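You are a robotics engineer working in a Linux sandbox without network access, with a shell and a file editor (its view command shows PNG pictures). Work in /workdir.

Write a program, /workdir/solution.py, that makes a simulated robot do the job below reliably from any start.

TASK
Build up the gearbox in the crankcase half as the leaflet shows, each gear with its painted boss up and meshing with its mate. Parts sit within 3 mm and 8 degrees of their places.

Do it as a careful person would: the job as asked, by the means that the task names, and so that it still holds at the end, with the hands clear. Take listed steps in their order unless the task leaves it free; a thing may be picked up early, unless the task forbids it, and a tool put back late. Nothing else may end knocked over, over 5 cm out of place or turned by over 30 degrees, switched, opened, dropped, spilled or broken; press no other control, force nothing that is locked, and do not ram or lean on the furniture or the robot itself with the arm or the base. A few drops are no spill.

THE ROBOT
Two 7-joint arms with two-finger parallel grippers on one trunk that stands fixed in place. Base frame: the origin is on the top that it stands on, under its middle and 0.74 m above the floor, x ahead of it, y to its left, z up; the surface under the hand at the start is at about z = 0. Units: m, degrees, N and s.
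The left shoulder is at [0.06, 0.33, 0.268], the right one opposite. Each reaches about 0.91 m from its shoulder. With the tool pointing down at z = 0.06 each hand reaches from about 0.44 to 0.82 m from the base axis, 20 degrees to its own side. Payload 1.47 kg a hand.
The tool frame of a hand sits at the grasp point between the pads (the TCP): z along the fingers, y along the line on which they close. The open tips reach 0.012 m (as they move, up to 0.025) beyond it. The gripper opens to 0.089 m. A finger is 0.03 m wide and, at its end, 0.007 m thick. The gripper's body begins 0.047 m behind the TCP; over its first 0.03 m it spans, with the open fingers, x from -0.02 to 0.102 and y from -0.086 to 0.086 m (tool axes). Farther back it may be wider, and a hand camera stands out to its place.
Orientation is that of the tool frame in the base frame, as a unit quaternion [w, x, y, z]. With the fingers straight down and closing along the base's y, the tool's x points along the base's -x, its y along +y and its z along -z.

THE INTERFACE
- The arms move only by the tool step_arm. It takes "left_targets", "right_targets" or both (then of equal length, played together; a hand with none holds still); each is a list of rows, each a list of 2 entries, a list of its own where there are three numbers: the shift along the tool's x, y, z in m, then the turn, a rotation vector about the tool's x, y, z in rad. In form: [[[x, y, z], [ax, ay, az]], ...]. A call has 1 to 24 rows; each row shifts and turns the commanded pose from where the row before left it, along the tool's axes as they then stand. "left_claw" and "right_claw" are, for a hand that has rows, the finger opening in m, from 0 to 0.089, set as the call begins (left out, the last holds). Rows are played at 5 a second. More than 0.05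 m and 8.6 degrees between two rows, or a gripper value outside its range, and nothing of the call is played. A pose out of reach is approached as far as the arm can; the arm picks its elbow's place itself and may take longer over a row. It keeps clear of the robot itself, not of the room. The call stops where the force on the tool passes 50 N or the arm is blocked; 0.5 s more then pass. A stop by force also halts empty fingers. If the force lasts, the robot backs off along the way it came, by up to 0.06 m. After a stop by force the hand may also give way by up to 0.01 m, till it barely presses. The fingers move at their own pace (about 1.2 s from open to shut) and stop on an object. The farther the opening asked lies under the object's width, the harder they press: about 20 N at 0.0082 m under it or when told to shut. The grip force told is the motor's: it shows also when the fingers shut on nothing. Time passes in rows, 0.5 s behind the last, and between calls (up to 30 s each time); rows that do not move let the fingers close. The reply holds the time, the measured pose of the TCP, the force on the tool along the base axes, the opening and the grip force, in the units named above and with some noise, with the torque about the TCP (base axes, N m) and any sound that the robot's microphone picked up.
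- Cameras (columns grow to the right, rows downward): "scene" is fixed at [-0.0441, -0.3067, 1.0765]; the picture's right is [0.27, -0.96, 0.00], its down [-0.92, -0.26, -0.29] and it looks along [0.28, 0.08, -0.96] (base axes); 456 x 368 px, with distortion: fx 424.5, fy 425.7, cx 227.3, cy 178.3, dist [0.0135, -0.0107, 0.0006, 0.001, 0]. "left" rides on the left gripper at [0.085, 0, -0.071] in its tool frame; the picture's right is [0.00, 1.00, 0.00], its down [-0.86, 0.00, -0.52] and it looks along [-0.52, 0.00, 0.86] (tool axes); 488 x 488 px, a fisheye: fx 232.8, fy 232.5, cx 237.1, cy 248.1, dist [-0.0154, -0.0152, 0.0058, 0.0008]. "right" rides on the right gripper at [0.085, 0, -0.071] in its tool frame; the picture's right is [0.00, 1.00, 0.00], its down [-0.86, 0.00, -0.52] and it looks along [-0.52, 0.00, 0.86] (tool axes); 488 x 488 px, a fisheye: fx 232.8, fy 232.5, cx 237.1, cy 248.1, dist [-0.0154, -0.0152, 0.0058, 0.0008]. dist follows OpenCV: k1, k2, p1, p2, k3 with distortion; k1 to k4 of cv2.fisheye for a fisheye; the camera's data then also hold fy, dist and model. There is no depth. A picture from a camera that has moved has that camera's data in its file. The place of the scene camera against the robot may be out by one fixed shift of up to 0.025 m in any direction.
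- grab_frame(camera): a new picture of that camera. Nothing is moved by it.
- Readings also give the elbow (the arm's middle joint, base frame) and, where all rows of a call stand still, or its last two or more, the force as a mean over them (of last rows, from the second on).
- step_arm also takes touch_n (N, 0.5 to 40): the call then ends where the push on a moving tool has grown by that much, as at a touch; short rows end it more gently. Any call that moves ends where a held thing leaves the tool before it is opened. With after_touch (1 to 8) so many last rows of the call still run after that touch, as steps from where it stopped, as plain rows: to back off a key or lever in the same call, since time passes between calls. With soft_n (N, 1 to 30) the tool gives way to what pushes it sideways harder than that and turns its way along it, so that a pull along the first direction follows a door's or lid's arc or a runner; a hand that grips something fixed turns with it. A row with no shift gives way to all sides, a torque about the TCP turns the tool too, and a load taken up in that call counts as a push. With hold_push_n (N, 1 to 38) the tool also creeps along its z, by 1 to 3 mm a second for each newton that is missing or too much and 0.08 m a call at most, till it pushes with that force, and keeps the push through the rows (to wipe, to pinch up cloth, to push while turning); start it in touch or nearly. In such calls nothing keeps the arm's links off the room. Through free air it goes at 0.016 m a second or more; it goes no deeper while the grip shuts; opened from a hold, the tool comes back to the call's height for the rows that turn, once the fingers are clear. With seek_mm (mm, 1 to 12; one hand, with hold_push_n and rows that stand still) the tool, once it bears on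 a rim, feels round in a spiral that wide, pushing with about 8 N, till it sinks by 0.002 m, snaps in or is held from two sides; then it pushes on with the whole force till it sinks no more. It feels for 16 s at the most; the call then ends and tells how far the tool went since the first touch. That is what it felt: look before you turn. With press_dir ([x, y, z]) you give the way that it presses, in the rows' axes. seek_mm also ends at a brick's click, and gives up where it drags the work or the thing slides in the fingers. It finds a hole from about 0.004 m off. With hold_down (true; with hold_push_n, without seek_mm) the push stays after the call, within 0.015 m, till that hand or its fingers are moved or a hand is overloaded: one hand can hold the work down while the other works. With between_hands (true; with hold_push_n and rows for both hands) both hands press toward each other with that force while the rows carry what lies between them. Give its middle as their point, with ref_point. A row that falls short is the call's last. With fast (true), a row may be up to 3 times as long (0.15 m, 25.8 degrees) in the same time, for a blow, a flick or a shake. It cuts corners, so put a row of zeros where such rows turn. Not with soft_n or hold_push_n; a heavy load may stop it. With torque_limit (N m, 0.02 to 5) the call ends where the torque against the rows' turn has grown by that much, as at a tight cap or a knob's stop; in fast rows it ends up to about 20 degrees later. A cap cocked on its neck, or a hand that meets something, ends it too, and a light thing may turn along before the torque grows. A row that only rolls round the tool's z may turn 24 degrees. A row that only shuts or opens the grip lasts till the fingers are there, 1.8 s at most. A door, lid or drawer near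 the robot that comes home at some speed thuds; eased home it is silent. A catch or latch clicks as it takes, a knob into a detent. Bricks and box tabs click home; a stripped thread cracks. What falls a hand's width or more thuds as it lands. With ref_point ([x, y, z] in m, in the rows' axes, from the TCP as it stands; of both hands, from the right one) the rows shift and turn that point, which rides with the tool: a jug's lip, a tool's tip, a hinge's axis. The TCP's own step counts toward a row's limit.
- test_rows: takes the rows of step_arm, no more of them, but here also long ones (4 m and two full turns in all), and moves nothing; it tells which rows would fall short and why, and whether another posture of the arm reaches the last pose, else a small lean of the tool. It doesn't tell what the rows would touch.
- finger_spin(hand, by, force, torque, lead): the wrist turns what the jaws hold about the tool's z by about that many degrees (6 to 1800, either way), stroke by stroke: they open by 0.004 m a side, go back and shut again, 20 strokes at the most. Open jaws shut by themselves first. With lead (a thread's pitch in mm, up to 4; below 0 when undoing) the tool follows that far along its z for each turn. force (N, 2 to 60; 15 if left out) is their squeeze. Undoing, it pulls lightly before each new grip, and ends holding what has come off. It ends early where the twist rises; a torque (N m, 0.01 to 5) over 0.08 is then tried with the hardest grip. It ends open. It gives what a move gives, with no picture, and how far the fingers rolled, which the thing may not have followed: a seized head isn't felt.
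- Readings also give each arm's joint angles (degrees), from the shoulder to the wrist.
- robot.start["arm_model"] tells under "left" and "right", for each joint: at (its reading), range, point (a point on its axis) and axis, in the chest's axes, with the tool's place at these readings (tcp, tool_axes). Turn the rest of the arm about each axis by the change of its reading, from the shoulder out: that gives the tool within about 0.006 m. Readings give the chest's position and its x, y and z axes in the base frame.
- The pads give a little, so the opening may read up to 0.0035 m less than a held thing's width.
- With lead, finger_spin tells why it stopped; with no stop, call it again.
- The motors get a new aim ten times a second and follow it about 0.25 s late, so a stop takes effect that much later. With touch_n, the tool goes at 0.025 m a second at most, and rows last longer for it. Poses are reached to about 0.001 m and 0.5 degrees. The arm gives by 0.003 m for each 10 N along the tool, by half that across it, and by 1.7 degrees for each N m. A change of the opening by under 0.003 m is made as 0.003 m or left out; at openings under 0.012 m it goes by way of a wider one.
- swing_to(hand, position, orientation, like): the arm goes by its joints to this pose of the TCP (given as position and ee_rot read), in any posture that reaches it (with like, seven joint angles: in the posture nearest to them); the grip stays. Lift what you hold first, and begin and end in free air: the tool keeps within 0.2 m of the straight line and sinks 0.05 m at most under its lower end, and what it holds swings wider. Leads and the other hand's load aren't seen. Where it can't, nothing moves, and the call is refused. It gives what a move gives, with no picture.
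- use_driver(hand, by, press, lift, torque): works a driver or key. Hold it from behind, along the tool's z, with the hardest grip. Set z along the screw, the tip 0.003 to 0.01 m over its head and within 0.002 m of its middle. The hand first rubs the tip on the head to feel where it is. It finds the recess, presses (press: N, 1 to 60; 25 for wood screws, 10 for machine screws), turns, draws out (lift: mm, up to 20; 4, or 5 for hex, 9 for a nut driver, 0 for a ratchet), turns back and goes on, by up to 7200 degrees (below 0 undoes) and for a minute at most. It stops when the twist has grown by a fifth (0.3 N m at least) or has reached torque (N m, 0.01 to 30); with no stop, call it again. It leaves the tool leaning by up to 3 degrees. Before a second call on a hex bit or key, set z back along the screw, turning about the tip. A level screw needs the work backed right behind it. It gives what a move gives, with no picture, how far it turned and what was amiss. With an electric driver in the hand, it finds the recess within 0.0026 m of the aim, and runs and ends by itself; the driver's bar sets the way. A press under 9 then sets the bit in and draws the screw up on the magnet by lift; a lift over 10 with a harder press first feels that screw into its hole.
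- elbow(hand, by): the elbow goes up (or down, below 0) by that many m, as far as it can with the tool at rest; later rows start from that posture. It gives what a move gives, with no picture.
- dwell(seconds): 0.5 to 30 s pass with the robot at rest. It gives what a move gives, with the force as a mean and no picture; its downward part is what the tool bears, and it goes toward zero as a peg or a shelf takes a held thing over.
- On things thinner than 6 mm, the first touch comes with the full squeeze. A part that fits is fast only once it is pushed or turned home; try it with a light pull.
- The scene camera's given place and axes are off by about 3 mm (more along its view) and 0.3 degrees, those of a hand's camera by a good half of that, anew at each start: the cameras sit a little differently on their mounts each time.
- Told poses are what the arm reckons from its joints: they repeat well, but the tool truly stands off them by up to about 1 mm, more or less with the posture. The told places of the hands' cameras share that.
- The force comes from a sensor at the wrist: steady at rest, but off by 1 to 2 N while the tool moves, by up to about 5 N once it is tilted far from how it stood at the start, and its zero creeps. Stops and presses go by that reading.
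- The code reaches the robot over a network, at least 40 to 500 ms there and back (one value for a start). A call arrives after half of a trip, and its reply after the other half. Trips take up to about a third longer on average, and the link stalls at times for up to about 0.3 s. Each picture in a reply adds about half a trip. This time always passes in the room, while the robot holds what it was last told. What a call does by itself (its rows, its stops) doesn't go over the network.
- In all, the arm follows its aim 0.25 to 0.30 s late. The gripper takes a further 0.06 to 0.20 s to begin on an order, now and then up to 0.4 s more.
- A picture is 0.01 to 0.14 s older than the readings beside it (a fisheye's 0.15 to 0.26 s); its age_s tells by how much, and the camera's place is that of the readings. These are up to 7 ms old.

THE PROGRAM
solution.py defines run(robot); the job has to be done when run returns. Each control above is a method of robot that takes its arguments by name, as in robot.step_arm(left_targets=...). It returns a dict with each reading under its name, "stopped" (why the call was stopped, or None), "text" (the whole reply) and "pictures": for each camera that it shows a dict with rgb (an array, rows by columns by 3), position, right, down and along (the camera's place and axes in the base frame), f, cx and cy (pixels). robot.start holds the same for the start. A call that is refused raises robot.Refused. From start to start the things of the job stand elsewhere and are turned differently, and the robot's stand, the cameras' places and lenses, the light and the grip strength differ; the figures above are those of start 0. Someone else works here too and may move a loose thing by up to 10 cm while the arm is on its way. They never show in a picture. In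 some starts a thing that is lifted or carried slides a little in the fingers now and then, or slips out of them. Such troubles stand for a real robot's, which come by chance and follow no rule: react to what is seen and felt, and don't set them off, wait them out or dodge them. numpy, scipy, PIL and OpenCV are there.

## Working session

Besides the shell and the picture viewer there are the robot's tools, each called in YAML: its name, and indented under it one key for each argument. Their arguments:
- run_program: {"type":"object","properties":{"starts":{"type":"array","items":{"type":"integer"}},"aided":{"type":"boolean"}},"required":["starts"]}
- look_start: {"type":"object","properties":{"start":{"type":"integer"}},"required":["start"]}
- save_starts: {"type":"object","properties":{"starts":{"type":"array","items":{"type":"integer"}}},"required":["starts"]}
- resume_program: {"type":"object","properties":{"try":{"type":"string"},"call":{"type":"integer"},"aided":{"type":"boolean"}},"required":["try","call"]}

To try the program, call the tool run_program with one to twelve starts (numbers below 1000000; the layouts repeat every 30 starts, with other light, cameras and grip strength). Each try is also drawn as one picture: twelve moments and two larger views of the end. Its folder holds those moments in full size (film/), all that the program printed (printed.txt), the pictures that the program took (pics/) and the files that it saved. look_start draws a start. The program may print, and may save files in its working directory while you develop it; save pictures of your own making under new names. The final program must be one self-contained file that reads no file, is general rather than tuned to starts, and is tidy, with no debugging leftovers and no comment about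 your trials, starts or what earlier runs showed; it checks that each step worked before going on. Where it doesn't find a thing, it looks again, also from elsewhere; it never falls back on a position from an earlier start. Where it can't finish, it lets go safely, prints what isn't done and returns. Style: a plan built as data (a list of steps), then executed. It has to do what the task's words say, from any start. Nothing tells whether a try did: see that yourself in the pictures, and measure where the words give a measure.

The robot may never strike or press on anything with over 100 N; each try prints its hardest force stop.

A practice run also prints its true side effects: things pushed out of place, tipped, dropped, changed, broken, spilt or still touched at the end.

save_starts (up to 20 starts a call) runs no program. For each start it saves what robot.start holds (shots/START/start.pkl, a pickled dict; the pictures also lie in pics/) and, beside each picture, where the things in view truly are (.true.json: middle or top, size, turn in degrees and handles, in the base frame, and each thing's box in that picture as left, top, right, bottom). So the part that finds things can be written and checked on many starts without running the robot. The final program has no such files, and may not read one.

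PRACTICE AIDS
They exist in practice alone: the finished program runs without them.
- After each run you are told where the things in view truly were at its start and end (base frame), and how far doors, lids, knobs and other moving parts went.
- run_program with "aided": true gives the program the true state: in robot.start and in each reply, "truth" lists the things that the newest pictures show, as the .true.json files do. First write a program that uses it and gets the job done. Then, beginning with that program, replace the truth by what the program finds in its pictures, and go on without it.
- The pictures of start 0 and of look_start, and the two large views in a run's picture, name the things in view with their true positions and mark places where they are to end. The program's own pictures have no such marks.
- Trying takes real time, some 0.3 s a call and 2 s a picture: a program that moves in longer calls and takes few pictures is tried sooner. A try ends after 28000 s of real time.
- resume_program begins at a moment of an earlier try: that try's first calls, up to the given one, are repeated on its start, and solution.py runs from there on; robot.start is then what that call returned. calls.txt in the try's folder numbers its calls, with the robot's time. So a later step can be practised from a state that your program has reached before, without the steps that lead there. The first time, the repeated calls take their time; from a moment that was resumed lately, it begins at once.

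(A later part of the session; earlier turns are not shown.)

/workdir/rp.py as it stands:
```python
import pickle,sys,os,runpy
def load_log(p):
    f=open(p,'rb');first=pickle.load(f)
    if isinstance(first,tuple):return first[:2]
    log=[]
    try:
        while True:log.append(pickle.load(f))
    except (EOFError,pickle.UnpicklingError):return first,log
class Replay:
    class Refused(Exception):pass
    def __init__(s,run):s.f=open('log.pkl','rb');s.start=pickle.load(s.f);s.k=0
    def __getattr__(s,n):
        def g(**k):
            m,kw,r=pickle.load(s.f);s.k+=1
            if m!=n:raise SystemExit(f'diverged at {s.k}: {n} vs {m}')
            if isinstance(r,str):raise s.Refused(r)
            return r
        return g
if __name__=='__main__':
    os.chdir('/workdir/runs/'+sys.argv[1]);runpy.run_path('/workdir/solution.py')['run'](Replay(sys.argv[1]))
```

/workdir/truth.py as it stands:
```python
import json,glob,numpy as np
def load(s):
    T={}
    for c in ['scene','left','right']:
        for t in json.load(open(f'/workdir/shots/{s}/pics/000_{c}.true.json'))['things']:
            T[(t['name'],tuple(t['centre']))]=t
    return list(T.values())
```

run_program:
  starts: [168,169,170,171,172,173,174,175,176,177,187,217]

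```text
start 168: the program ran to its end; ended at 922 s after 495 calls; force stops 0; side effects: none; picture: runs/045_start168/film.png
truly, at the start (base frame, m): shaft bearing middle [0.19, -0.09, 0.018], turned -77.0 degrees; shaft bearing middle [0.053, -0.07, 0.006], turned -11.0 degrees; main shaft middle [0.467, 0.281, 0.052], turned -85.0 degrees; lay shaft middle [0.411, 0.235, 0.065], turned -90.0 degrees; white marked lay gear middle [0.404, -0.218, 0.02], turned 171.0 degrees; red marked main gear middle [0.333, 0.185, 0.02], turned -90.0 degrees; red marked lay gear middle [0.455, -0.318, 0.018], turned 24.0 degrees; yellow marked main gear middle [0.354, 0.242, 0.02], turned 106.0 degrees; yellow marked lay gear middle [0.307, -0.256, 0.02], turned 152.0 degrees; blue marked main gear middle [0.327, 0.324, 0.02], turned -27.0 degrees; blue marked lay gear middle [0.294, -0.357, 0.02], turned 169.0 degrees; thrust washer middle [0.248, 0.19, 0.021], turned -90.0 degrees; thrust washer middle [0.248, 0.25, 0.021], turned -90.0 degrees; shift drum middle [0.291, 0.255, 0.058], turned -101.0 degrees; kick start spindle middle [0.411, 0.338, 0.062], turned -90.0 degrees; oil strainer middle [0.193, -0.23, 0.029], turned -90.0 degrees
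truly, at the end (base frame, m): shaft bearing middle [0.319, -0.003, 0.056], turned -127.0 degrees; main shaft middle [0.319, -0.003, 0.09], turned -127.0 degrees; lay shaft middle [0.319, -0.045, 0.09], turned -136.0 degrees; white marked lay gear middle [0.319, -0.045, 0.071], turned -123.0 degrees; red marked main gear middle [0.32, -0.003, 0.087], turned -65.0 degrees; red marked lay gear middle [0.319, -0.045, 0.087], turned 69.0 degrees; yellow marked main gear middle [0.319, -0.003, 0.103], turned 32.0 degrees; yellow marked lay gear middle [0.319, -0.045, 0.103], turned -119.0 degrees; blue marked main gear middle [0.319, -0.003, 0.119], turned -132.0 degrees; blue marked lay gear middle [0.319, -0.045, 0.119], turned -64.0 degrees; thrust washer middle [0.319, -0.003, 0.128], turned -87.0 degrees; thrust washer middle [0.319, -0.045, 0.128], turned -102.0 degrees; shift drum middle [0.379, -0.021, 0.084], turned 178.0 degrees; kick start spindle middle [0.307, -0.103, 0.082], turned -170.0 degrees; oil strainer middle [0.263, -0.01, 0.053], turned 90.0 degrees; hollow dowel middle [0.393, 0.085, 0.06], turned 126.0 degrees
red lay gear (picture 5): it is not where it was
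The gearbox is built up.

start 169: the program ran to its end; ended at 986 s after 499 calls; force stops 0; side effects: none; picture: runs/045_start169/film.png
truly, at the start (base frame, m): shaft bearing middle [0.125, 0.232, 0.006], turned 140.0 degrees; shaft bearing middle [0.114, 0.015, 0.006], turned -118.0 degrees; main shaft middle [0.383, 0.251, 0.064], turned 174.0 degrees; lay shaft middle [0.462, 0.285, 0.065], turned -90.0 degrees; white marked lay gear middle [0.448, -0.18, 0.02], turned -90.0 degrees; red marked main gear middle [0.325, 0.4, 0.02], turned -89.0 degrees; red marked lay gear middle [0.433, -0.311, 0.02], turned -169.0 degrees; yellow marked main gear middle [0.504, 0.329, 0.018], turned 85.0 degrees; yellow marked lay gear middle [0.368, -0.142, 0.02], turned -4.0 degrees; blue marked main gear middle [0.383, 0.385, 0.02], turned -90.0 degrees; blue marked lay gear middle [0.34, -0.222, 0.02], turned -38.0 degrees; thrust washer middle [0.298, 0.24, 0.021], turned -90.0 degrees; thrust washer middle [0.298, 0.3, 0.021], turned -90.0 degrees; shift drum middle [0.51, 0.402, 0.046], turned -94.0 degrees; kick start spindle middle [0.316, 0.276, 0.056], turned 130.0 degrees; oil strainer middle [0.243, -0.18, 0.029], turned -90.0 degrees
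truly, at the end (base frame, m): shaft bearing middle [0.369, 0.047, 0.056], turned -69.0 degrees; main shaft middle [0.369, 0.047, 0.09], turned 143.0 degrees; lay shaft middle [0.369, 0.005, 0.09], turned -134.0 degrees; white marked lay gear middle [0.37, 0.005, 0.071], turned -31.0 degrees; red marked main gear middle [0.369, 0.047, 0.087], turned -115.0 degrees; red marked lay gear middle [0.369, 0.004, 0.087], turned -99.0 degrees; yellow marked main gear middle [0.37, 0.047, 0.103], turned 41.0 degrees; yellow marked lay gear middle [0.369, 0.005, 0.103], turned 40.0 degrees; blue marked main gear middle [0.37, 0.047, 0.119], turned -156.0 degrees; blue marked lay gear middle [0.369, 0.005, 0.119], turned 28.0 degrees; thrust washer middle [0.37, 0.046, 0.128], turned -71.0 degrees; thrust washer middle [0.369, 0.005, 0.128], turned 91.0 degrees; shift drum middle [0.429, 0.029, 0.084], turned -114.0 degrees; kick start spindle middle [0.357, -0.053, 0.082], turned 63.0 degrees; oil strainer middle [0.313, 0.04, 0.053], turned -90.0 degrees; hollow dowel middle [0.444, 0.134, 0.06], turned 108.0 degrees
lay shaft's bearing (picture 2): it is not where it was
The gearbox is built up.

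start 170: the program ran to its end; ended at 1175 s after 507 calls; force stops 0; side effects: none; picture: runs/045_start170/film.png
truly, at the start (base frame, m): shaft bearing middle [0.175, 0.23, 0.012], turned -94.0 degrees; shaft bearing middle [0.179, -0.026, 0.013], turned -24.0 degrees; main shaft middle [0.367, 0.149, 0.064], turned -79.0 degrees; lay shaft middle [0.461, 0.185, 0.065], turned -90.0 degrees; white marked lay gear middle [0.448, -0.28, 0.02], turned -90.0 degrees; red marked main gear middle [0.513, 0.293, 0.014], turned 157.0 degrees; red marked lay gear middle [0.485, -0.388, 0.02], turned 152.0 degrees; yellow marked main gear middle [0.518, 0.22, 0.014], turned 41.0 degrees; yellow marked lay gear middle [0.358, -0.28, 0.02], turned -90.0 degrees; blue marked main gear middle [0.398, 0.298, 0.02], turned 15.0 degrees; blue marked lay gear middle [0.388, -0.346, 0.02], turned 176.0 degrees; thrust washer middle [0.298, 0.14, 0.021], turned -90.0 degrees; thrust washer middle [0.298, 0.2, 0.021], turned -90.0 degrees; shift drum middle [0.415, 0.129, 0.058], turned -179.0 degrees; kick start spindle middle [0.303, 0.248, 0.056], turned -85.0 degrees; oil strainer middle [0.243, -0.28, 0.029], turned -90.0 degrees
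truly, at the end (base frame, m): shaft bearing middle [0.369, -0.053, 0.056], turned 68.0 degrees; main shaft middle [0.369, -0.054, 0.09], turned -83.0 degrees; lay shaft middle [0.369, -0.095, 0.09], turned -111.0 degrees; white marked lay gear middle [0.369, -0.095, 0.071], turned -14.0 degrees; red marked lay gear middle [0.369, -0.095, 0.087], turned -129.0 degrees; yellow marked lay gear middle [0.369, -0.095, 0.103], turned -9.0 degrees; blue marked main gear middle [0.369, -0.053, 0.119], turned -15.0 degrees; blue marked lay gear middle [0.369, -0.095, 0.119], turned -70.0 degrees; thrust washer middle [0.369, -0.054, 0.128], turned -101.0 degrees; thrust washer middle [0.369, -0.095, 0.128], turned -98.0 degrees; shift drum middle [0.429, -0.072, 0.084], turned -161.0 degrees; kick start spindle middle [0.357, -0.154, 0.082], turned -145.0 degrees; oil strainer middle [0.313, -0.06, 0.053], turned -91.0 degrees; hollow dowel middle [0.295, -0.162, 0.06], turned -180.0 degrees; hollow dowel middle [0.443, 0.035, 0.06], turned 140.0 degrees; blue work shirt middle [0.353, 0.494, 0.048], its own corners (two of the hem, then the upper outer ends) [[0.349, 0.588, 0.008], [0.372, 0.482, 0.006], [0.226, 0.579, 0.016], [0.416, 0.561, 0.005]], the middle of its top edge [0.315, 0.384, 0.008], 12% lying open
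lay shaft (picture 3): it is caught on something
yellow lay gear (picture 6): it slipped out of the fingers
yellow lay gear (picture 6): it slipped out of the fingers
The gearbox is built up.

start 171: the program ran to its end; ended at 1010 s after 459 calls; force stops 0; side effects: none; picture: runs/045_start171/film.png
truly, at the start (base frame, m): shaft bearing middle [0.259, 0.273, 0.018], turned 72.0 degrees; shaft bearing middle [0.102, 0.207, 0.006], turned 178.0 degrees; main shaft middle [0.528, 0.124, 0.05], turned 143.0 degrees; lay shaft middle [0.461, 0.185, 0.065], turned -90.0 degrees; white marked lay gear middle [0.474, -0.294, 0.02], turned -87.0 degrees; red marked main gear middle [0.512, 0.227, 0.014], turned 0.0 degrees; red marked lay gear middle [0.448, -0.375, 0.02], turned -90.0 degrees; yellow marked main gear middle [0.413, 0.154, 0.02], turned 163.0 degrees; yellow marked lay gear middle [0.358, -0.28, 0.02], turned -90.0 degrees; blue marked main gear middle [0.383, 0.285, 0.02], turned -90.0 degrees; blue marked lay gear middle [0.333, -0.427, 0.02], turned 167.0 degrees; thrust washer middle [0.298, 0.14, 0.021], turned -90.0 degrees; thrust washer middle [0.298, 0.2, 0.021], turned -90.0 degrees; shift drum middle [0.321, 0.273, 0.058], turned -33.0 degrees; kick start spindle middle [0.461, 0.288, 0.062], turned -90.0 degrees; oil strainer middle [0.243, -0.28, 0.029], turned -90.0 degrees
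truly, at the end (base frame, m): shaft bearing middle [0.369, -0.053, 0.056], turned -35.0 degrees; main shaft middle [0.369, -0.053, 0.09], turned -60.0 degrees; lay shaft middle [0.369, -0.095, 0.09], turned -120.0 degrees; white marked lay gear middle [0.369, -0.095, 0.071], turned 32.0 degrees; red marked lay gear middle [0.369, -0.095, 0.087], turned -5.0 degrees; yellow marked lay gear middle [0.369, -0.095, 0.103], turned -14.0 degrees; blue marked main gear middle [0.369, -0.053, 0.119], turned 167.0 degrees; blue marked lay gear middle [0.369, -0.095, 0.119], turned -74.0 degrees; thrust washer middle [0.369, -0.053, 0.128], turned -102.0 degrees; thrust washer middle [0.369, -0.095, 0.128], turned -99.0 degrees; shift drum middle [0.429, -0.071, 0.084], turned -31.0 degrees; kick start spindle middle [0.357, -0.154, 0.082], turned -157.0 degrees; oil strainer middle [0.313, -0.06, 0.053], turned -90.0 degrees; hollow dowel middle [0.295, -0.161, 0.06], turned -141.0 degrees; hollow dowel middle [0.444, 0.035, 0.06], turned -172.0 degrees; blue work shirt middle [0.354, 0.478, 0.048], its own corners (two of the hem, then the upper outer ends) [[0.347, 0.572, 0.008], [0.373, 0.467, 0.006], [0.224, 0.559, 0.016], [0.415, 0.547, 0.005]], the middle of its top edge [0.32, 0.367, 0.008], 12% lying open
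The gearbox is built up.

start 172: the program ran to its end; ended at 1426 s after 594 calls; force stops 0; side effects: none; picture: runs/045_start172/film.png
truly, at the start (base frame, m): shaft bearing middle [0.189, 0.282, 0.018], turned 32.0 degrees; shaft bearing middle [0.247, 0.424, 0.018], turned -122.0 degrees; main shaft middle [0.42, 0.378, 0.064], turned -53.0 degrees; lay shaft middle [0.462, 0.335, 0.065], turned -90.0 degrees; white marked lay gear middle [0.455, -0.108, 0.02], turned 151.0 degrees; red marked main gear middle [0.344, 0.352, 0.02], turned 99.0 degrees; red marked lay gear middle [0.438, -0.238, 0.02], turned 54.0 degrees; yellow marked main gear middle [0.315, 0.412, 0.02], turned 111.0 degrees; yellow marked lay gear middle [0.303, -0.089, 0.02], turned 18.0 degrees; blue marked main gear middle [0.383, 0.435, 0.02], turned -90.0 degrees; blue marked lay gear middle [0.354, -0.182, 0.02], turned 170.0 degrees; thrust washer middle [0.298, 0.29, 0.021], turned -90.0 degrees; thrust washer middle [0.298, 0.35, 0.021], turned -90.0 degrees; shift drum middle [0.331, 0.276, 0.058], turned -75.0 degrees; kick start spindle middle [0.515, 0.355, 0.044], turned -123.0 degrees; oil strainer middle [0.243, -0.13, 0.029], turned -90.0 degrees
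truly, at the end (base frame, m): shaft bearing middle [0.369, 0.097, 0.056], turned 60.0 degrees; main shaft middle [0.369, 0.097, 0.09], turned -100.0 degrees; lay shaft middle [0.369, 0.055, 0.09], turned -137.0 degrees; white marked lay gear middle [0.37, 0.055, 0.071], turned 133.0 degrees; red marked main gear middle [0.369, 0.097, 0.087], turned 9.0 degrees; red marked lay gear middle [0.369, 0.055, 0.087], turned 124.0 degrees; yellow marked main gear middle [0.369, 0.097, 0.103], turned 27.0 degrees; yellow marked lay gear middle [0.369, 0.055, 0.103], turned 79.0 degrees; blue marked main gear middle [0.369, 0.097, 0.119], turned -158.0 degrees; blue marked lay gear middle [0.37, 0.055, 0.119], turned -132.0 degrees; thrust washer middle [0.369, 0.055, 0.128], turned -109.0 degrees; thrust washer middle [0.369, 0.096, 0.128], turned 113.0 degrees; shift drum middle [0.43, 0.079, 0.084], turned -74.0 degrees; kick start spindle middle [0.357, -0.003, 0.082], turned 160.0 degrees; oil strainer middle [0.313, 0.09, 0.053], turned -90.0 degrees; hollow dowel middle [0.444, 0.184, 0.06], turned -46.0 degrees
main shaft's bearing (picture 2): it slipped out of the fingers
yellow lay gear (picture 6): it slipped out of the fingers
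yellow lay gear (picture 6): it lies otherwise than it seemed
The gearbox is built up.

start 173: the program ran to its end; ended at 907 s after 458 calls; force stops 0; side effects: none; picture: runs/045_start173/film.png
truly, at the start (base frame, m): shaft bearing middle [0.122, 0.043, 0.006], turned -140.0 degrees; shaft bearing middle [0.074, 0.159, 0.006], turned -35.0 degrees; main shaft middle [0.408, 0.367, 0.064], turned 29.0 degrees; lay shaft middle [0.462, 0.285, 0.065], turned -90.0 degrees; white marked lay gear middle [0.436, -0.184, 0.02], turned -2.0 degrees; red marked main gear middle [0.383, 0.235, 0.02], turned -90.0 degrees; red marked lay gear middle [0.448, -0.275, 0.02], turned -90.0 degrees; yellow marked main gear middle [0.36, 0.31, 0.02], turned 117.0 degrees; yellow marked lay gear middle [0.345, -0.203, 0.02], turned 114.0 degrees; blue marked main gear middle [0.33, 0.402, 0.02], turned -163.0 degrees; blue marked lay gear middle [0.358, -0.275, 0.02], turned -90.0 degrees; thrust washer middle [0.298, 0.24, 0.021], turned -90.0 degrees; thrust washer middle [0.298, 0.3, 0.021], turned -90.0 degrees; shift drum middle [0.511, 0.292, 0.046], turned -35.0 degrees; kick start spindle middle [0.583, 0.364, 0.014], turned 92.0 degrees; oil strainer middle [0.243, -0.18, 0.029], turned -90.0 degrees
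truly, at the end (base frame, m): shaft bearing middle [0.369, 0.047, 0.056], turned -112.0 degrees; main shaft middle [0.369, 0.047, 0.09], turned -62.0 degrees; lay shaft middle [0.369, 0.005, 0.09], turned -139.0 degrees; white marked lay gear middle [0.369, 0.005, 0.071], turned 85.0 degrees; red marked main gear middle [0.369, 0.047, 0.087], turned -141.0 degrees; red marked lay gear middle [0.37, 0.005, 0.087], turned -1.0 degrees; yellow marked lay gear middle [0.369, 0.005, 0.103], turned 176.0 degrees; blue marked main gear middle [0.369, 0.047, 0.119], turned 66.0 degrees; blue marked lay gear middle [0.369, 0.005, 0.119], turned -6.0 degrees; thrust washer middle [0.369, 0.047, 0.128], turned -99.0 degrees; thrust washer middle [0.369, 0.005, 0.128], turned -95.0 degrees; shift drum middle [0.429, 0.029, 0.084], turned -49.0 degrees; kick start spindle middle [0.357, -0.053, 0.082], turned 139.0 degrees; oil strainer middle [0.314, 0.04, 0.053], turned -90.0 degrees; hollow dowel middle [0.444, 0.135, 0.06], turned -161.0 degrees; hollow dowel middle [0.295, -0.062, 0.06], turned -130.0 degrees
The gearbox is built up.

start 174: the program ran to its end; ended at 899 s after 469 calls; force stops 0; side effects: none; picture: runs/045_start174/film.png
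truly, at the start (base frame, m): shaft bearing middle [0.236, 0.456, 0.018], turned -73.0 degrees; shaft bearing middle [0.22, 0.353, 0.018], turned 165.0 degrees; main shaft middle [0.461, 0.335, 0.065], turned -90.0 degrees; lay shaft middle [0.462, 0.385, 0.065], turned -90.0 degrees; white marked lay gear middle [0.448, -0.08, 0.02], turned -90.0 degrees; red marked main gear middle [0.383, 0.335, 0.02], turned -90.0 degrees; red marked lay gear middle [0.425, -0.202, 0.02], turned 138.0 degrees; yellow marked main gear middle [0.383, 0.41, 0.02], turned -90.0 degrees; yellow marked lay gear middle [0.358, -0.08, 0.02], turned -90.0 degrees; blue marked main gear middle [0.331, 0.485, 0.02], turned -114.0 degrees; blue marked lay gear middle [0.333, -0.152, 0.02], turned 131.0 degrees; thrust washer middle [0.298, 0.34, 0.021], turned -90.0 degrees; thrust washer middle [0.298, 0.4, 0.021], turned -90.0 degrees; shift drum middle [0.505, 0.389, 0.046], turned 106.0 degrees; kick start spindle middle [0.321, 0.396, 0.056], turned -83.0 degrees; oil strainer middle [0.243, -0.08, 0.029], turned -90.0 degrees
truly, at the end (base frame, m): shaft bearing middle [0.369, 0.147, 0.056], turned 162.0 degrees; main shaft middle [0.369, 0.147, 0.09], turned -164.0 degrees; lay shaft middle [0.369, 0.105, 0.09], turned -157.0 degrees; white marked lay gear middle [0.369, 0.105, 0.071], turned -106.0 degrees; red marked main gear middle [0.369, 0.147, 0.087], turned 153.0 degrees; red marked lay gear middle [0.369, 0.104, 0.087], turned -141.0 degrees; yellow marked main gear middle [0.37, 0.147, 0.103], turned -158.0 degrees; yellow marked lay gear middle [0.369, 0.105, 0.103], turned -128.0 degrees; blue marked main gear middle [0.369, 0.147, 0.119], turned 161.0 degrees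; blue marked lay gear middle [0.369, 0.105, 0.119], turned 178.0 degrees; thrust washer middle [0.37, 0.147, 0.128], turned -96.0 degrees; thrust washer middle [0.369, 0.105, 0.128], turned 109.0 degrees; shift drum middle [0.429, 0.128, 0.084], turned 98.0 degrees; kick start spindle middle [0.357, 0.046, 0.082], turned -177.0 degrees; oil strainer middle [0.314, 0.139, 0.053], turned -90.0 degrees; hollow dowel middle [0.443, 0.235, 0.06], turned -177.0 degrees
yellow lay gear (picture 6): it is not where it was
The gearbox is built up.

start 175: the program ran to its end; ended at 834 s after 448 calls; force stops 0; side effects: none; picture: runs/045_start175/film.png
truly, at the start (base frame, m): shaft bearing middle [0.232, 0.025, 0.018], turned -132.0 degrees; shaft bearing middle [0.131, 0.058, 0.006], turned 52.0 degrees; main shaft middle [0.37, 0.205, 0.064], turned 86.0 degrees; lay shaft middle [0.461, 0.235, 0.065], turned -90.0 degrees; white marked lay gear middle [0.448, -0.23, 0.02], turned -90.0 degrees; red marked main gear middle [0.515, 0.335, 0.008], turned -158.0 degrees; red marked lay gear middle [0.435, -0.361, 0.02], turned 162.0 degrees; yellow marked main gear middle [0.364, 0.269, 0.02], turned 42.0 degrees; yellow marked lay gear middle [0.358, -0.23, 0.02], turned -90.0 degrees; blue marked main gear middle [0.383, 0.335, 0.02], turned -90.0 degrees; blue marked lay gear middle [0.515, -0.334, 0.014], turned 7.0 degrees; thrust washer middle [0.298, 0.19, 0.021], turned -90.0 degrees; thrust washer middle [0.298, 0.25, 0.021], turned -90.0 degrees; shift drum middle [0.302, 0.293, 0.058], turned 21.0 degrees; kick start spindle middle [0.513, 0.267, 0.044], turned -55.0 degrees; oil strainer middle [0.243, -0.23, 0.029], turned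 -90.0 degrees
truly, at the end (base frame, m): main shaft middle [0.369, -0.003, 0.09], turned 65.0 degrees; lay shaft middle [0.369, -0.045, 0.09], turned -135.0 degrees; white marked lay gear middle [0.369, -0.045, 0.071], turned -23.0 degrees; red marked lay gear middle [0.37, -0.045, 0.087], turned -118.0 degrees; yellow marked main gear middle [0.369, -0.003, 0.103], turned -5.0 degrees; yellow marked lay gear middle [0.369, -0.045, 0.103], turned -28.0 degrees; blue marked main gear middle [0.369, -0.003, 0.119], turned -160.0 degrees; blue marked lay gear middle [0.369, -0.045, 0.119], turned 118.0 degrees; thrust washer middle [0.369, -0.003, 0.128], turned -101.0 degrees; thrust washer middle [0.369, -0.045, 0.128], turned -79.0 degrees; shift drum middle [0.429, -0.021, 0.084], turned 16.0 degrees; kick start spindle middle [0.357, -0.103, 0.082], turned -122.0 degrees; oil strainer middle [0.313, -0.011, 0.053], turned -90.0 degrees; hollow dowel middle [0.295, -0.112, 0.06], turned -130.0 degrees; hollow dowel middle [0.444, 0.084, 0.06], turned -32.0 degrees; blue work shirt middle [0.276, 0.545, 0.048], its own corners (two of the hem, then the upper outer ends) [[0.272, 0.639, 0.008], [0.295, 0.533, 0.006], [0.15, 0.63, 0.016], [0.339, 0.612, 0.005]], the middle of its top edge [0.238, 0.435, 0.008], 12% lying open
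The gearbox is built up.

start 176: the program ran to its end; ended at 837 s after 447 calls; force stops 0; side effects: none; picture: runs/045_start176/film.png
truly, at the start (base frame, m): shaft bearing middle [0.09, 0.139, 0.006], turned 2.0 degrees; shaft bearing middle [0.122, -0.068, 0.006], turned -24.0 degrees; main shaft middle [0.431, 0.132, 0.064], turned -8.0 degrees; lay shaft middle [0.461, 0.085, 0.065], turned -90.0 degrees; white marked lay gear middle [0.447, -0.352, 0.02], turned 93.0 degrees; red marked main gear middle [0.395, 0.036, 0.02], turned -62.0 degrees; red marked lay gear middle [0.506, -0.512, 0.017], turned 169.0 degrees; yellow marked main gear middle [0.383, 0.11, 0.02], turned -90.0 degrees; yellow marked lay gear middle [0.362, -0.344, 0.02], turned 47.0 degrees; blue marked main gear middle [0.335, 0.177, 0.02], turned -175.0 degrees; blue marked lay gear middle [0.358, -0.475, 0.02], turned -90.0 degrees; thrust washer middle [0.298, 0.04, 0.021], turned -90.0 degrees; thrust washer middle [0.298, 0.1, 0.021], turned -90.0 degrees; shift drum middle [0.512, 0.189, 0.046], turned 26.0 degrees; kick start spindle middle [0.461, 0.188, 0.062], turned -90.0 degrees; oil strainer middle [0.243, -0.38, 0.029], turned -90.0 degrees
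truly, at the end (base frame, m): shaft bearing middle [0.369, -0.153, 0.056], turned -13.0 degrees; main shaft middle [0.369, -0.153, 0.09], turned -70.0 degrees; lay shaft middle [0.369, -0.195, 0.09], turned -76.0 degrees; white marked lay gear middle [0.369, -0.195, 0.071], turned 58.0 degrees; red marked lay gear middle [0.37, -0.195, 0.087], turned -52.0 degrees; yellow marked lay gear middle [0.37, -0.195, 0.103], turned -174.0 degrees; blue marked main gear middle [0.369, -0.153, 0.119], turned 162.0 degrees; blue marked lay gear middle [0.37, -0.195, 0.119], turned 16.0 degrees; thrust washer middle [0.369, -0.153, 0.128], turned -89.0 degrees; thrust washer middle [0.369, -0.195, 0.128], turned -86.0 degrees; shift drum middle [0.429, -0.171, 0.084], turned 30.0 degrees; kick start spindle middle [0.357, -0.253, 0.082], turned -150.0 degrees; oil strainer middle [0.313, -0.16, 0.053], turned -90.0 degrees; hollow dowel middle [0.295, -0.261, 0.06], turned 177.0 degrees; hollow dowel middle [0.444, -0.065, 0.06], turned -171.0 degrees; blue work shirt middle [0.325, 0.378, 0.048], its own corners (two of the hem, then the upper outer ends) [[0.32, 0.473, 0.008], [0.344, 0.367, 0.006], [0.197, 0.462, 0.016], [0.387, 0.446, 0.005]], the middle of its top edge [0.288, 0.268, 0.008], 12% lying open
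The gearbox is built up.

start 177: the program ran to its end; ended at 966 s after 507 calls; force stops 0; side effects: none; picture: runs/045_start177/film.png
truly, at the start (base frame, m): shaft bearing middle [0.202, -0.098, 0.018], turned -77.0 degrees; shaft bearing middle [0.217, 0.121, 0.018], turned 156.0 degrees; main shaft middle [0.316, 0.281, 0.064], turned -146.0 degrees; lay shaft middle [0.461, 0.185, 0.065], turned -90.0 degrees; white marked lay gear middle [0.464, -0.265, 0.02], turned -50.0 degrees; red marked main gear middle [0.409, 0.156, 0.02], turned 80.0 degrees; red marked lay gear middle [0.456, -0.408, 0.02], turned 41.0 degrees; yellow marked main gear middle [0.383, 0.21, 0.02], turned -90.0 degrees; yellow marked lay gear middle [0.351, -0.26, 0.02], turned -90.0 degrees; blue marked main gear middle [0.383, 0.285, 0.02], turned -90.0 degrees; blue marked lay gear middle [0.373, -0.427, 0.02], turned 176.0 degrees; thrust washer middle [0.298, 0.14, 0.021], turned -90.0 degrees; thrust washer middle [0.298, 0.2, 0.021], turned -90.0 degrees; shift drum middle [0.514, 0.199, 0.046], turned -29.0 degrees; kick start spindle middle [0.518, 0.263, 0.044], turned 161.0 degrees; oil strainer middle [0.243, -0.28, 0.029], turned -90.0 degrees
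truly, at the end (base frame, m): shaft bearing middle [0.369, -0.053, 0.056], turned -101.0 degrees; main shaft middle [0.369, -0.053, 0.09], turned 172.0 degrees; lay shaft middle [0.369, -0.095, 0.09], turned -131.0 degrees; white marked lay gear middle [0.37, -0.095, 0.071], turned 30.0 degrees; red marked lay gear middle [0.37, -0.095, 0.087], turned 127.0 degrees; yellow marked lay gear middle [0.369, -0.095, 0.103], turned -13.0 degrees; blue marked main gear middle [0.369, -0.053, 0.119], turned -99.0 degrees; blue marked lay gear middle [0.369, -0.095, 0.119], turned -86.0 degrees; thrust washer middle [0.369, -0.053, 0.128], turned -103.0 degrees; thrust washer middle [0.369, -0.095, 0.128], turned -109.0 degrees; shift drum middle [0.429, -0.071, 0.084], turned -156.0 degrees; kick start spindle middle [0.357, -0.153, 0.082], turned 94.0 degrees; oil strainer middle [0.313, -0.06, 0.053], turned -90.0 degrees; hollow dowel middle [0.295, -0.162, 0.06], turned -56.0 degrees; hollow dowel middle [0.444, 0.035, 0.06], turned -2.0 degrees; blue work shirt middle [0.345, 0.488, 0.048], its own corners (two of the hem, then the upper outer ends) [[0.343, 0.583, 0.008], [0.363, 0.476, 0.006], [0.22, 0.576, 0.016], [0.409, 0.553, 0.005]], the middle of its top edge [0.304, 0.379, 0.008], 12% lying open
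white lay gear (picture 4): it is not where it was
shift drum (picture 9): it slipped out of the fingers
The gearbox is built up.

start 187: the program ran to its end; ended at 1268 s after 559 calls; force stops 0; side effects: none; picture: runs/045_start187/film.png
truly, at the start (base frame, m): shaft bearing middle [0.203, 0.383, 0.018], turned 157.0 degrees; shaft bearing middle [0.186, 0.141, 0.018], turned -110.0 degrees; main shaft middle [0.365, 0.317, 0.064], turned 81.0 degrees; lay shaft middle [0.411, 0.285, 0.065], turned -90.0 degrees; white marked lay gear middle [0.416, -0.176, 0.02], turned 11.0 degrees; red marked main gear middle [0.367, 0.222, 0.02], turned 26.0 degrees; red marked lay gear middle [0.3, -0.312, 0.02], turned -10.0 degrees; yellow marked main gear middle [0.302, 0.291, 0.02], turned -114.0 degrees; yellow marked lay gear middle [0.308, -0.18, 0.02], turned -90.0 degrees; blue marked main gear middle [0.333, 0.385, 0.02], turned -90.0 degrees; blue marked lay gear middle [0.287, -0.243, 0.02], turned -92.0 degrees; thrust washer middle [0.248, 0.24, 0.021], turned -90.0 degrees; thrust washer middle [0.248, 0.3, 0.021], turned -90.0 degrees; shift drum middle [0.264, 0.369, 0.058], turned 119.0 degrees; kick start spindle middle [0.311, 0.22, 0.026], turned -89.0 degrees; oil strainer middle [0.193, -0.18, 0.029], turned -90.0 degrees
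truly, at the end (base frame, m): main shaft middle [0.319, 0.047, 0.09], turned -22.0 degrees; lay shaft middle [0.319, 0.005, 0.09], turned -133.0 degrees; white marked lay gear middle [0.32, 0.005, 0.071], turned 16.0 degrees; red marked lay gear middle [0.32, 0.005, 0.087], turned 60.0 degrees; yellow marked lay gear middle [0.319, 0.005, 0.103], turned -35.0 degrees; blue marked main gear middle [0.319, 0.047, 0.119], turned 166.0 degrees; blue marked lay gear middle [0.319, 0.005, 0.119], turned -5.0 degrees; thrust washer middle [0.32, 0.005, 0.128], turned -98.0 degrees; shift drum middle [0.379, 0.029, 0.084], turned 90.0 degrees; kick start spindle middle [0.307, -0.053, 0.082], turned 29.0 degrees; oil strainer middle [0.263, 0.04, 0.053], turned -90.0 degrees; hollow dowel middle [0.245, -0.062, 0.06], turned -139.0 degrees; blue work shirt middle [0.316, 0.586, 0.048], its own corners (two of the hem, then the upper outer ends) [[0.309, 0.68, 0.008], [0.336, 0.575, 0.006], [0.187, 0.667, 0.016], [0.377, 0.655, 0.005]], the middle of its top edge [0.283, 0.475, 0.008], 12% lying open; orange washing basket middle [0.294, 0.578, 0.043], turned -90.0 degrees
near dowel (picture 10): something is not where it was
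near dowel (picture 10): the left arm finds no way back
near dowel (picture 10): it lies otherwise than it seemed
near dowel (picture 10): it lies otherwise than it seemed
The gearbox is built up.

start 217: the program ran to its end; ended at 1142 s after 542 calls; force stops 0; side effects: none; picture: runs/045_start217/film.png
truly, at the start (base frame, m): shaft bearing middle [0.203, 0.383, 0.018], turned 157.0 degrees; shaft bearing middle [0.186, 0.141, 0.018], turned -110.0 degrees; main shaft middle [0.365, 0.317, 0.064], turned 81.0 degrees; lay shaft middle [0.411, 0.285, 0.065], turned -90.0 degrees; white marked lay gear middle [0.416, -0.176, 0.02], turned 11.0 degrees; red marked main gear middle [0.367, 0.222, 0.02], turned 26.0 degrees; red marked lay gear middle [0.3, -0.312, 0.02], turned -10.0 degrees; yellow marked main gear middle [0.302, 0.291, 0.02], turned -114.0 degrees; yellow marked lay gear middle [0.308, -0.18, 0.02], turned -90.0 degrees; blue marked main gear middle [0.333, 0.385, 0.02], turned -90.0 degrees; blue marked lay gear middle [0.287, -0.243, 0.02], turned -92.0 degrees; thrust washer middle [0.248, 0.24, 0.021], turned -90.0 degrees; thrust washer middle [0.248, 0.3, 0.021], turned -90.0 degrees; shift drum middle [0.264, 0.369, 0.058], turned 119.0 degrees; kick start spindle middle [0.311, 0.22, 0.026], turned -89.0 degrees; oil strainer middle [0.193, -0.18, 0.029], turned -90.0 degrees
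truly, at the end (base frame, m): shaft bearing middle [0.319, 0.047, 0.056], turned -65.0 degrees; main shaft middle [0.319, 0.047, 0.09], turned 39.0 degrees; lay shaft middle [0.319, 0.005, 0.09], turned -141.0 degrees; white marked lay gear middle [0.319, 0.005, 0.071], turned -12.0 degrees; red marked lay gear middle [0.319, 0.005, 0.087], turned 58.0 degrees; yellow marked lay gear middle [0.319, 0.005, 0.103], turned -18.0 degrees; blue marked main gear middle [0.319, 0.047, 0.119], turned 171.0 degrees; blue marked lay gear middle [0.319, 0.005, 0.119], turned -30.0 degrees; thrust washer middle [0.319, 0.047, 0.128], turned -93.0 degrees; thrust washer middle [0.319, 0.005, 0.128], turned -94.0 degrees; shift drum middle [0.379, 0.029, 0.084], turned 89.0 degrees; kick start spindle middle [0.307, -0.053, 0.082], turned 28.0 degrees; oil strainer middle [0.263, 0.04, 0.053], turned -90.0 degrees; hollow dowel middle [0.244, -0.062, 0.06], turned 158.0 degrees; hollow dowel middle [0.394, 0.135, 0.06], turned -69.0 degrees; blue work shirt middle [0.316, 0.586, 0.048], its own corners (two of the hem, then the upper outer ends) [[0.309, 0.68, 0.008], [0.336, 0.575, 0.006], [0.187, 0.667, 0.016], [0.377, 0.655, 0.005]], the middle of its top edge [0.283, 0.475, 0.008], 12% lying open
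near dowel (picture 10): the left arm falls short
near dowel (picture 10): the fingers met something
near dowel (picture 10): the fingers met something
The gearbox is built up.
```

```bash
cd /workdir; cat t_end.py; export OMP_NUM_THREADS=1 OPENBLAS_NUM_THREADS=1; python t_end.py $(ls runs | grep ^045)
```

```text
"crops of the seats from a try's own last pictures"
from dv import *
from PIL import Image
import os
def views(run):
    for f in sorted(glob.glob(f'runs/{run}/pics/*_left.json')+glob.glob(f'runs/{run}/pics/*_right.json'),key=lambda f:-int(os.path.basename(f).split('_')[0])):
        d=json.load(open(f));d['rgb']=np.array(Image.open(f[:-4]+'png').convert('RGB'))
        v=View(d,Pose(np.zeros(3)),20,np.zeros(9),np.ones(3));v.k=os.path.basename(f)[:-5];yield v
ims=[]
for run in sys.argv[1:]:
    s=int(run.split('start')[1]);c=survey_data(s%30)[1].astype(float)
    V=list(itertools.islice(views(run),14))
    for at,half in((FAR_LUG+2*UP,24),(NEAR_LUG+2*UP,24),(vec(0,-25,90),85)):
        P=c+at
        v=next((v for v in V if norm(v.project(P)-v.centre)<200 and v.project(P)[1]<330 and norm(v.pose.at-P)<(270 if half<50 else 400)),V[0])
        im,_=crop(v,P,half,160);im=np.clip(im*1.3,0,255).astype(np.uint8)
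        cv2.putText(im,f'{s} {v.k[:3]}',(2,12),0,.4,(255,255,0));ims.append(im)
sheet(ims,'a',9)
```

View /workdir/runs/045_start187/film.png

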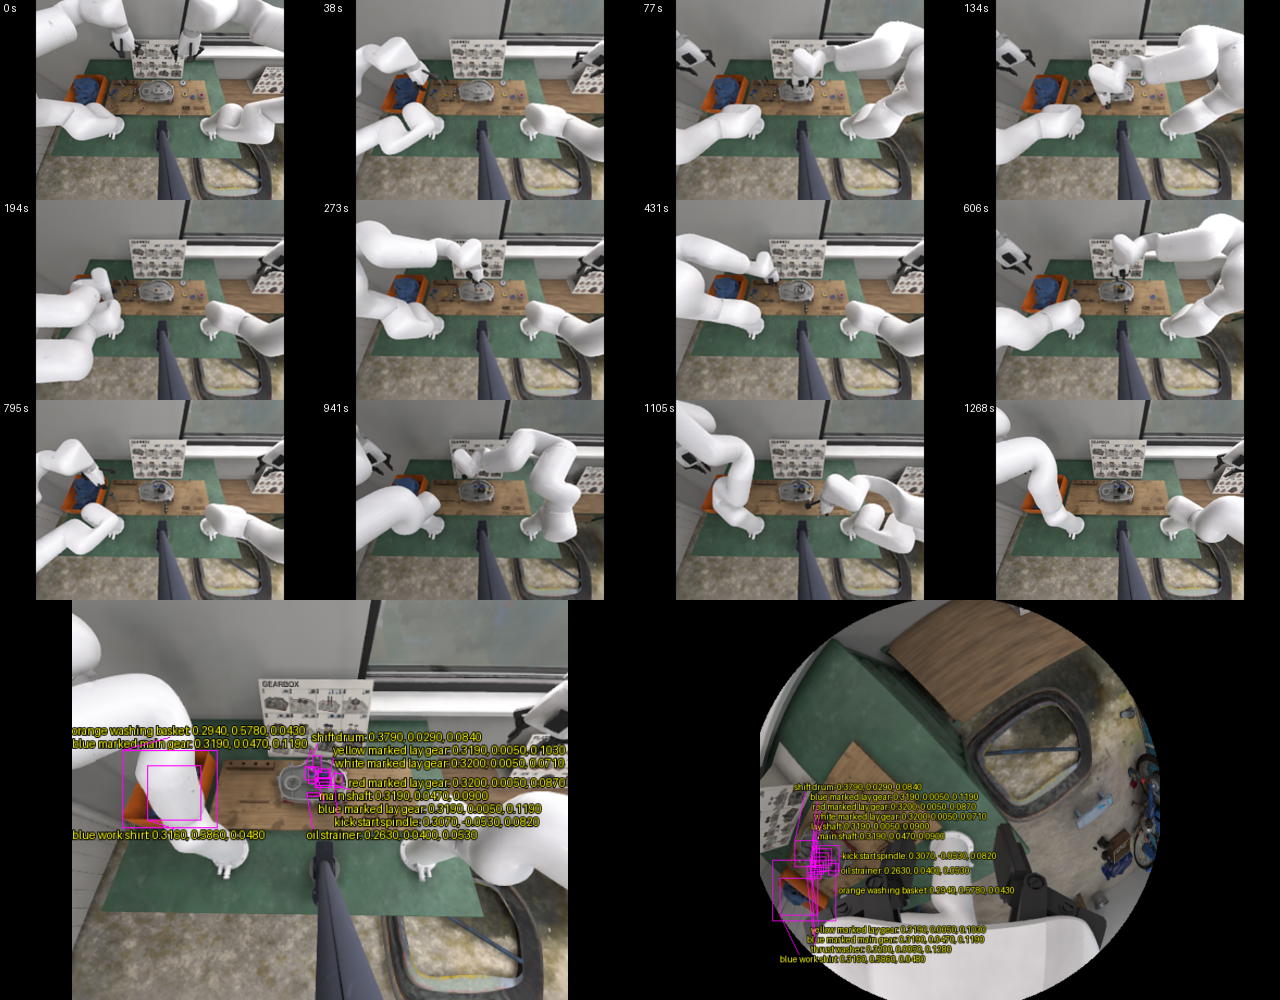

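View /workdir/v/a.png

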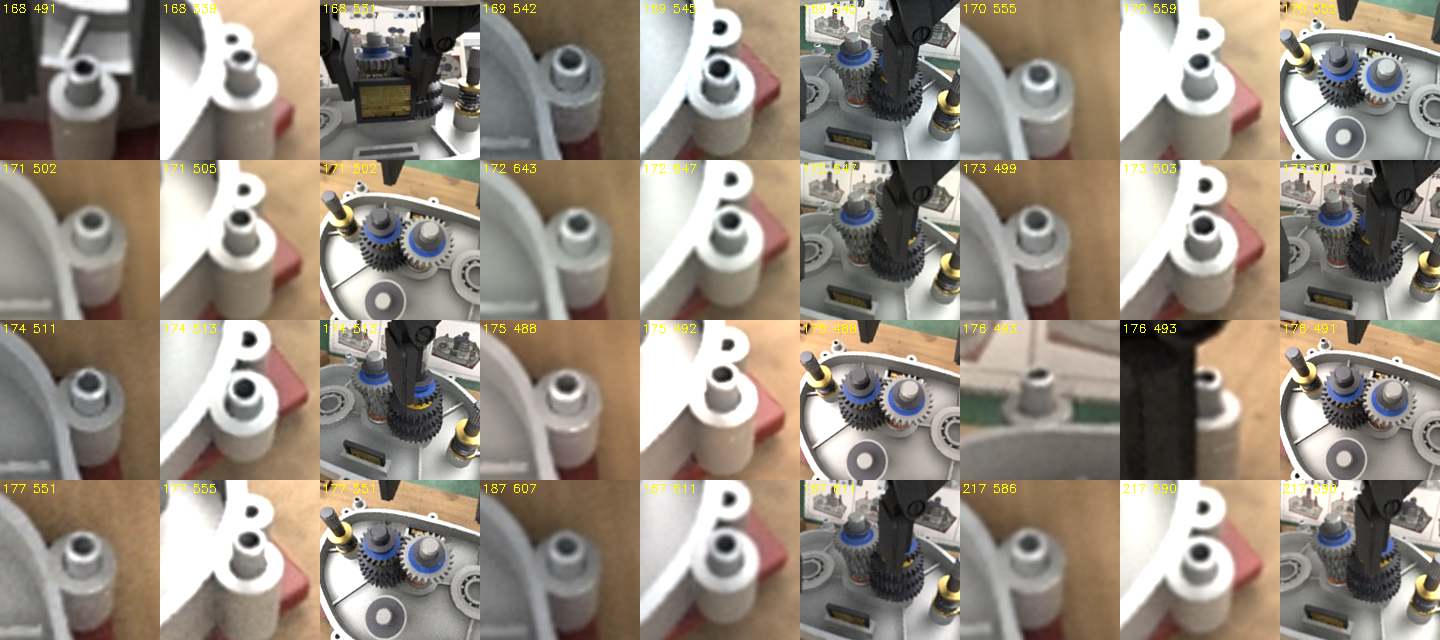

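```bash
cd /workdir && cp solution.py old/final_045.py; cat dv.py | head -80; cat runs/045_start187/printed.txt; sed -n 1,3p runs/045_start187/calls.txt
```

```text
"dev helpers on top of the production sources"
import glob,pickle,sys,json,time
import numpy as np
np.set_printoptions(precision=2,suppress=True,linewidth=200)
_src=''.join(open(f).read()+'\n' for f in sorted(glob.glob('/workdir/src/*.py')))
open('/tmp/_all.py','w').write(_src)
LAST={}
def TRACE(tag,*a):LAST[tag]=a
exec(compile(_src,'/tmp/_all.py','exec'))
from cam import sheet
from rp import load_log
import truth as _t
def survey_data(s):
    f=sorted(glob.glob(f'/workdir/runs/01[0-3]_start{s}/survey.pkl'))[-1]
    d=pickle.load(open(f,'rb'));V=[]
    for e in d['log']:
        v=View(e['pic'],Pose(*e['tool']),e['gap'],np.zeros(9),np.ones(3));v.side=e['side'];v.tag=e['tag'];v.truth=e['truth'];V.append(v)
    return V,d['case']
def topview(v,x0,x1,y0,y1,z,px):
    X,Y=np.meshgrid(np.arange(x1,x0,-px),np.arange(y1,y0,-px),indexing='ij')
    uv=v.project(np.stack([X,Y,0*X+z],-1)).astype(np.float32)
    return np.clip(cv2.remap(getattr(v,'rgb',v.smooth),uv[...,0],uv[...,1],cv2.INTER_CUBIC),0,255).astype(np.uint8)
_cal=pickle.load(open('/workdir/cal.pkl','rb'))
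def _mounted(v,m,w=1):
    o=replace(v,mount=np.array(m),white=v.white*w)
    for k in('side','tag','truth','k'):
        if hasattr(v,k):setattr(o,k,getattr(v,k))
    return o
View.mounted=_mounted
View.rgb=property(lambda v:np.float32(v.picture['rgb'])[...,:3]/np.float32(v.white))
def survey(s):
    V,c=survey_data(s);out=[v.mounted(_cal[s][v.side][2]) for v in V]
    wb={side:white_of(Pose(c.astype(float)),[v for v in out if v.side==side and v.tag<3]) for side in('left','right')}
    return [v.mounted(v.mount,wb[v.side]) for v in out],Pose(c.astype(float))
def truths(V):
    T={}
    for v in V:
        tt=v.truth['things'] if isinstance(v.truth,dict) else v.truth
        for t in tt: T[t['name'],tuple(t['centre'])]=t
    return list(T.values())
def crop(v,at,half,size=240,up=None):
    "virtual pinhole view toward a point"
    d=unit(at-v.pose.at);r=unit(np.cross(d,UP if up is None else up));dn=np.cross(d,r)
    a=np.linspace(-half,half,size);P=at+a[None,:,None]*r+a[:,None,None]*dn
    uv=v.project(P).astype(np.float32)
    im=np.clip(cv2.remap(getattr(v,'rgb',v.smooth),uv[...,0],uv[...,1],cv2.INTER_CUBIC),0,255).astype(np.uint8)
    def to(Q):
        q=Q-v.pose.at;q=v.pose.at+q*(norm(at-v.pose.at)/(q@d))[:,None]-at
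        return np.stack([q@r,q@dn],1)/half*(size-1)/2+(size-1)/2
    return im,to
def dots(im,uv,col=(255,0,0)):
    for p in uv:
        if abs(p).max()<5000: cv2.circle(im,(int(p[0]*16),int(p[1]*16)),10,col,-1,cv2.LINE_AA,4)
    return im
def runsnaps(run):
    out=[]
    for f in sorted(glob.glob(f'/workdir/runs/{run}/snap*.pkl')):
        d=pickle.load(open(f,'rb'));out.append((f.split('/')[-1],d))
    return out
def old_views(run,mounts={'left':[2.01,-.21,.08,.251,-.041,-.156],'right':[-1.54,-.06,-.26,-.013,.203,-.066]}):
    out=[]
    for n,d in runsnaps(run):
        side=n.split('_')[2];st=d['state'];w,x,y,z=st[side+'_ee_rot']
        v=View(d['pic'],Pose(1000*np.array(st[side+'_position']),Rotation.from_quat([x,y,z,w]).as_matrix()),1000*st[side+'_finger_gap'])
        v=v.mounted(np.concatenate([mounts[side],(v.tool(CAMERA_IN_TOOL)-v.told.at)*[1,1,0]]));v.truth=d['truth'];v.side=side;out.append(v)
    return out
SH={'shaft bearing':BEARING,'main shaft':MAIN_SHAFT,'lay shaft':LAY_SHAFT,'thrust washer':WASHER,'shift drum':DRUM,'kick start spindle':SPINDLE,'oil strainer':STRAINER}
SH.update({s.name.replace(' ',' marked ',1):s.shape for s in PLAN if 'gear' in s.name})
def runlog_old(run):
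    out=[]
    for e in pickle.load(open(f'/workdir/runs/{run}/log.pkl','rb')):
        v=View(e['pic'],Pose(*e['tool']),e['gap']).mounted(e['mount']);v.tag=e['tag'];v.side=e['side'];v.truth=e.get('truth');out.append(v)
    return out
def true_pose(t):
    c=1000*np.array(t['centre'])
    return Pose(vec(c[0],c[1],1000*t['foot_top_z'][0]),turn(UP,t['yaw']))
def sideview(v,pose,h,half=20,px=.25):
    a=pose.axis;s=unit(np.cross(a,v.pose.at-pose.along(h/2)))
    Z,S=np.meshgrid(np.arange(-8,h+8,px),np.arange(-half,half,px));P=pose.at+Z[...,None]*a+S[...,None]*s
    uv=v.project(P).astype(np.float32);im=np.clip(cv2.remap(getattr(v,'rgb',v.smooth),uv[...,0],uv[...,1],cv2.INTER_CUBIC)*1.4,0,255).astype(np.uint8)
near dowel (picture 10): something is not where it was
near dowel (picture 10): the left arm finds no way back
near dowel (picture 10): it lies otherwise than it seemed
near dowel (picture 10): it lies otherwise than it seemed
The gearbox is built up.
1 7.6 s step_arm
2 10.2 s step_arm
3 14.6 s step_arm
```

```bash
cd /workdir && sed -n 80,200p dv.py; ls runs/045_start187 | head; cat skel.py | head -40
```

```text
    uv=v.project(P).astype(np.float32);im=np.clip(cv2.remap(getattr(v,'rgb',v.smooth),uv[...,0],uv[...,1],cv2.INTER_CUBIC)*1.4,0,255).astype(np.uint8)
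    for z in range(0,int(h)+6,5):
        c=int((z+8)/px);cv2.line(im,(c,0),(c,6),(0,255,0))
        if z%10==0:cv2.putText(im,str(z),(c-6,18),0,.35,(0,255,0))
    for r in range(-15,16,5):cv2.line(im,(0,int((r+half)/px)),(6,int((r+half)/px)),(0,255,0))
    return im
def overlay(s,p,half,size=370,gain=1.4):
    im,to=crop(s.view,p.along(s.shape.height/2),half,size);im=np.clip(im*gain,0,255).astype(np.uint8);f=s.facing(p)
    dots(im,to(f(s.edges.points)),(0,255,0))
    mk=(s.view.tints(s.view.cells(s.view.project(f(s.spots))))*TINT_SUPPORT[s.tints]).sum(-1)
    for q,m,t,w in zip(to(f(s.spots)),mk,s.tints,s.shares):
        if m<.5 and w:cv2.circle(im,tuple(q.astype(int).tolist()),3,(255,0,255) if t==5 else (255,0,0) if t==0 else (255,255,0),1)
    cv2.putText(im,'%.2f %.2f'%(s.rate(p.at[None],p.axes[None])[0],s.share),(5,size-8),0,.6,(255,255,255));return im
NM={}
for _s in PLAN:NM[_s.shape]=_s.name.split("'s ")[-1].replace('far ','').replace('near ','')
BYNAME={n:s for s,n in NM.items()}
def ev_view(d):
    w,x,y,z=d['rot'];v=View(d['pic'],Pose(1000*np.array(d['pos']),Rotation.from_quat([x,y,z,w]).as_matrix()),1000*d['gap'],d['mount'],d['white'])
    v.truth=d['truth'];v.side=d['side'];return v
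def evs(*runs):return [e for r in runs for e in pickle.load(open(f'/workdir/runs/{r}/events.pkl','rb'))]
def ev_true(e,near):
    key=e['name'].split();c=[t for t in (e['views'][-1]['truth'] or []) if all(k in t['name'] for k in key)]
    return min(c,key=lambda t:norm(1000*vec(*t['centre'])-near)) if c else None
_LOGS={}
def runlog(run):
    if run not in _LOGS:_LOGS[run]=load_log(f'/workdir/runs/{run}/log.pkl')
    return _LOGS[run]
def run_views(run,a=0,upto=10**9,mounts=None):
    "the views of a run between two call numbers, with the final mounts"
    start,log=runlog(run);E=evs(run);M=mounts or E[-1]['mounts'];out=[];st=start
    for k,(n,kw,r) in enumerate(log[:upto]):
        if n=='grab_frame':
            if k+1<a:continue
            s=kw['camera']
            v=ev_view(dict(pic=r['pictures'][s],truth=r.get('truth'),pos=st[s+'_position'],rot=st[s+'_ee_rot'],gap=st[s+'_finger_gap'],mount=M[s][0],white=M[s][1],side=s));v.k=k+1;out.append(v)
        elif 'left_position' in r:st=r
    return out
class FakeRobot:
    class Refused(Exception):pass
    def __init__(s,start):s.start=start
    def test_rows(s,**k):return {}
def ev_bench(run,e,large=False):
    b=Bench(FakeRobot(runlog(run)[0]));b.case=Pose(*e['case']);b.room=b.body+fixed_solids(b.case);b.make_way=lambda a:None
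    b.parts=[Part(s.shape,p and Pose(*p),.7,.5,False,seated=z) for s,(p,z) in zip(PLAN,e['parts'])]
    for a in b.arms:a.mount,a.white=e['mounts'][a.side]
    if large:
        k=[x for x in evs(run) if x['tag']=='locate'][0]['k'];H=b.hull(run_views(run,0,k));built=[x for x in b.room if not x.plain]
        b.room+=[large_thing(b.case,f) for f in H.footprints() if gaps_to(built,f.mean(0)[None,None]+5*UP).min()>5]
    return b
def calls(run,a,b):
    start,log=runlog(run)
    for k in range(a,b+1):
        n,kw,r=log[k-1];s=next((x for x in('left','right') if x+'_targets' in kw),None)
        if isinstance(r,str):print(k,n,'REFUSED',r[:200])
        elif n!='step_arm':print(k,n,r.get('text','')[:260] if n=='test_rows' else '')
        else:
            rows=np.array(kw[s+'_targets']);w,x,y,z=r[s+'_ee_rot'];ax=Rotation.from_quat([x,y,z,w]).as_matrix();l,sd=lean_and_side(ax)
            print(k,s[0],len(rows),f"t{r['time_s']:.0f}",(1000*vec(*r[s+'_position'])).round(1),f'lean {norm(l):.0f} side {sd:.0f}','F',vec(*r[s+'_contact_force']),'M',vec(*r[s+'_moment']),f"gap {1000*r[s+'_finger_gap']:.1f}",'J',vec(*r[s+'_joint angles']).round().astype(int),{a:b for a,b in kw.items() if 'targets' not in a and 'dir' not in a} or '',(r['stopped'] or '')[:60],*[l[:200] for l in r["text"].split("\n") if "joints allow" not in l and not l.startswith(("left_","right_","time_s","chest","stopped"))])
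calls.txt
film
film.png
pics
printed.txt
solution.py
from dv import *
def frames(model,q):
    out=[];P=Pose(np.zeros(3))
    for a0,a,p,ax in zip(model['at'],q,model['point'],model['axis']):
        out.append(P);P=P*Pose(np.zeros(3)).turned(turn(unit(np.array(ax)),a-a0),1000*np.array(p))
    return out,P
def joints(start,side,q):
    m=start['arm_model'][side];F,E=frames(m,q);c=1000*np.array(start['chest position'])
    P=np.array([f(1000*np.array(p)) for f,p in zip(F,m['point'])])+c;A=np.array([f.axes@np.array(a) for f,a in zip(F,m['axis'])])
    return P,A
```

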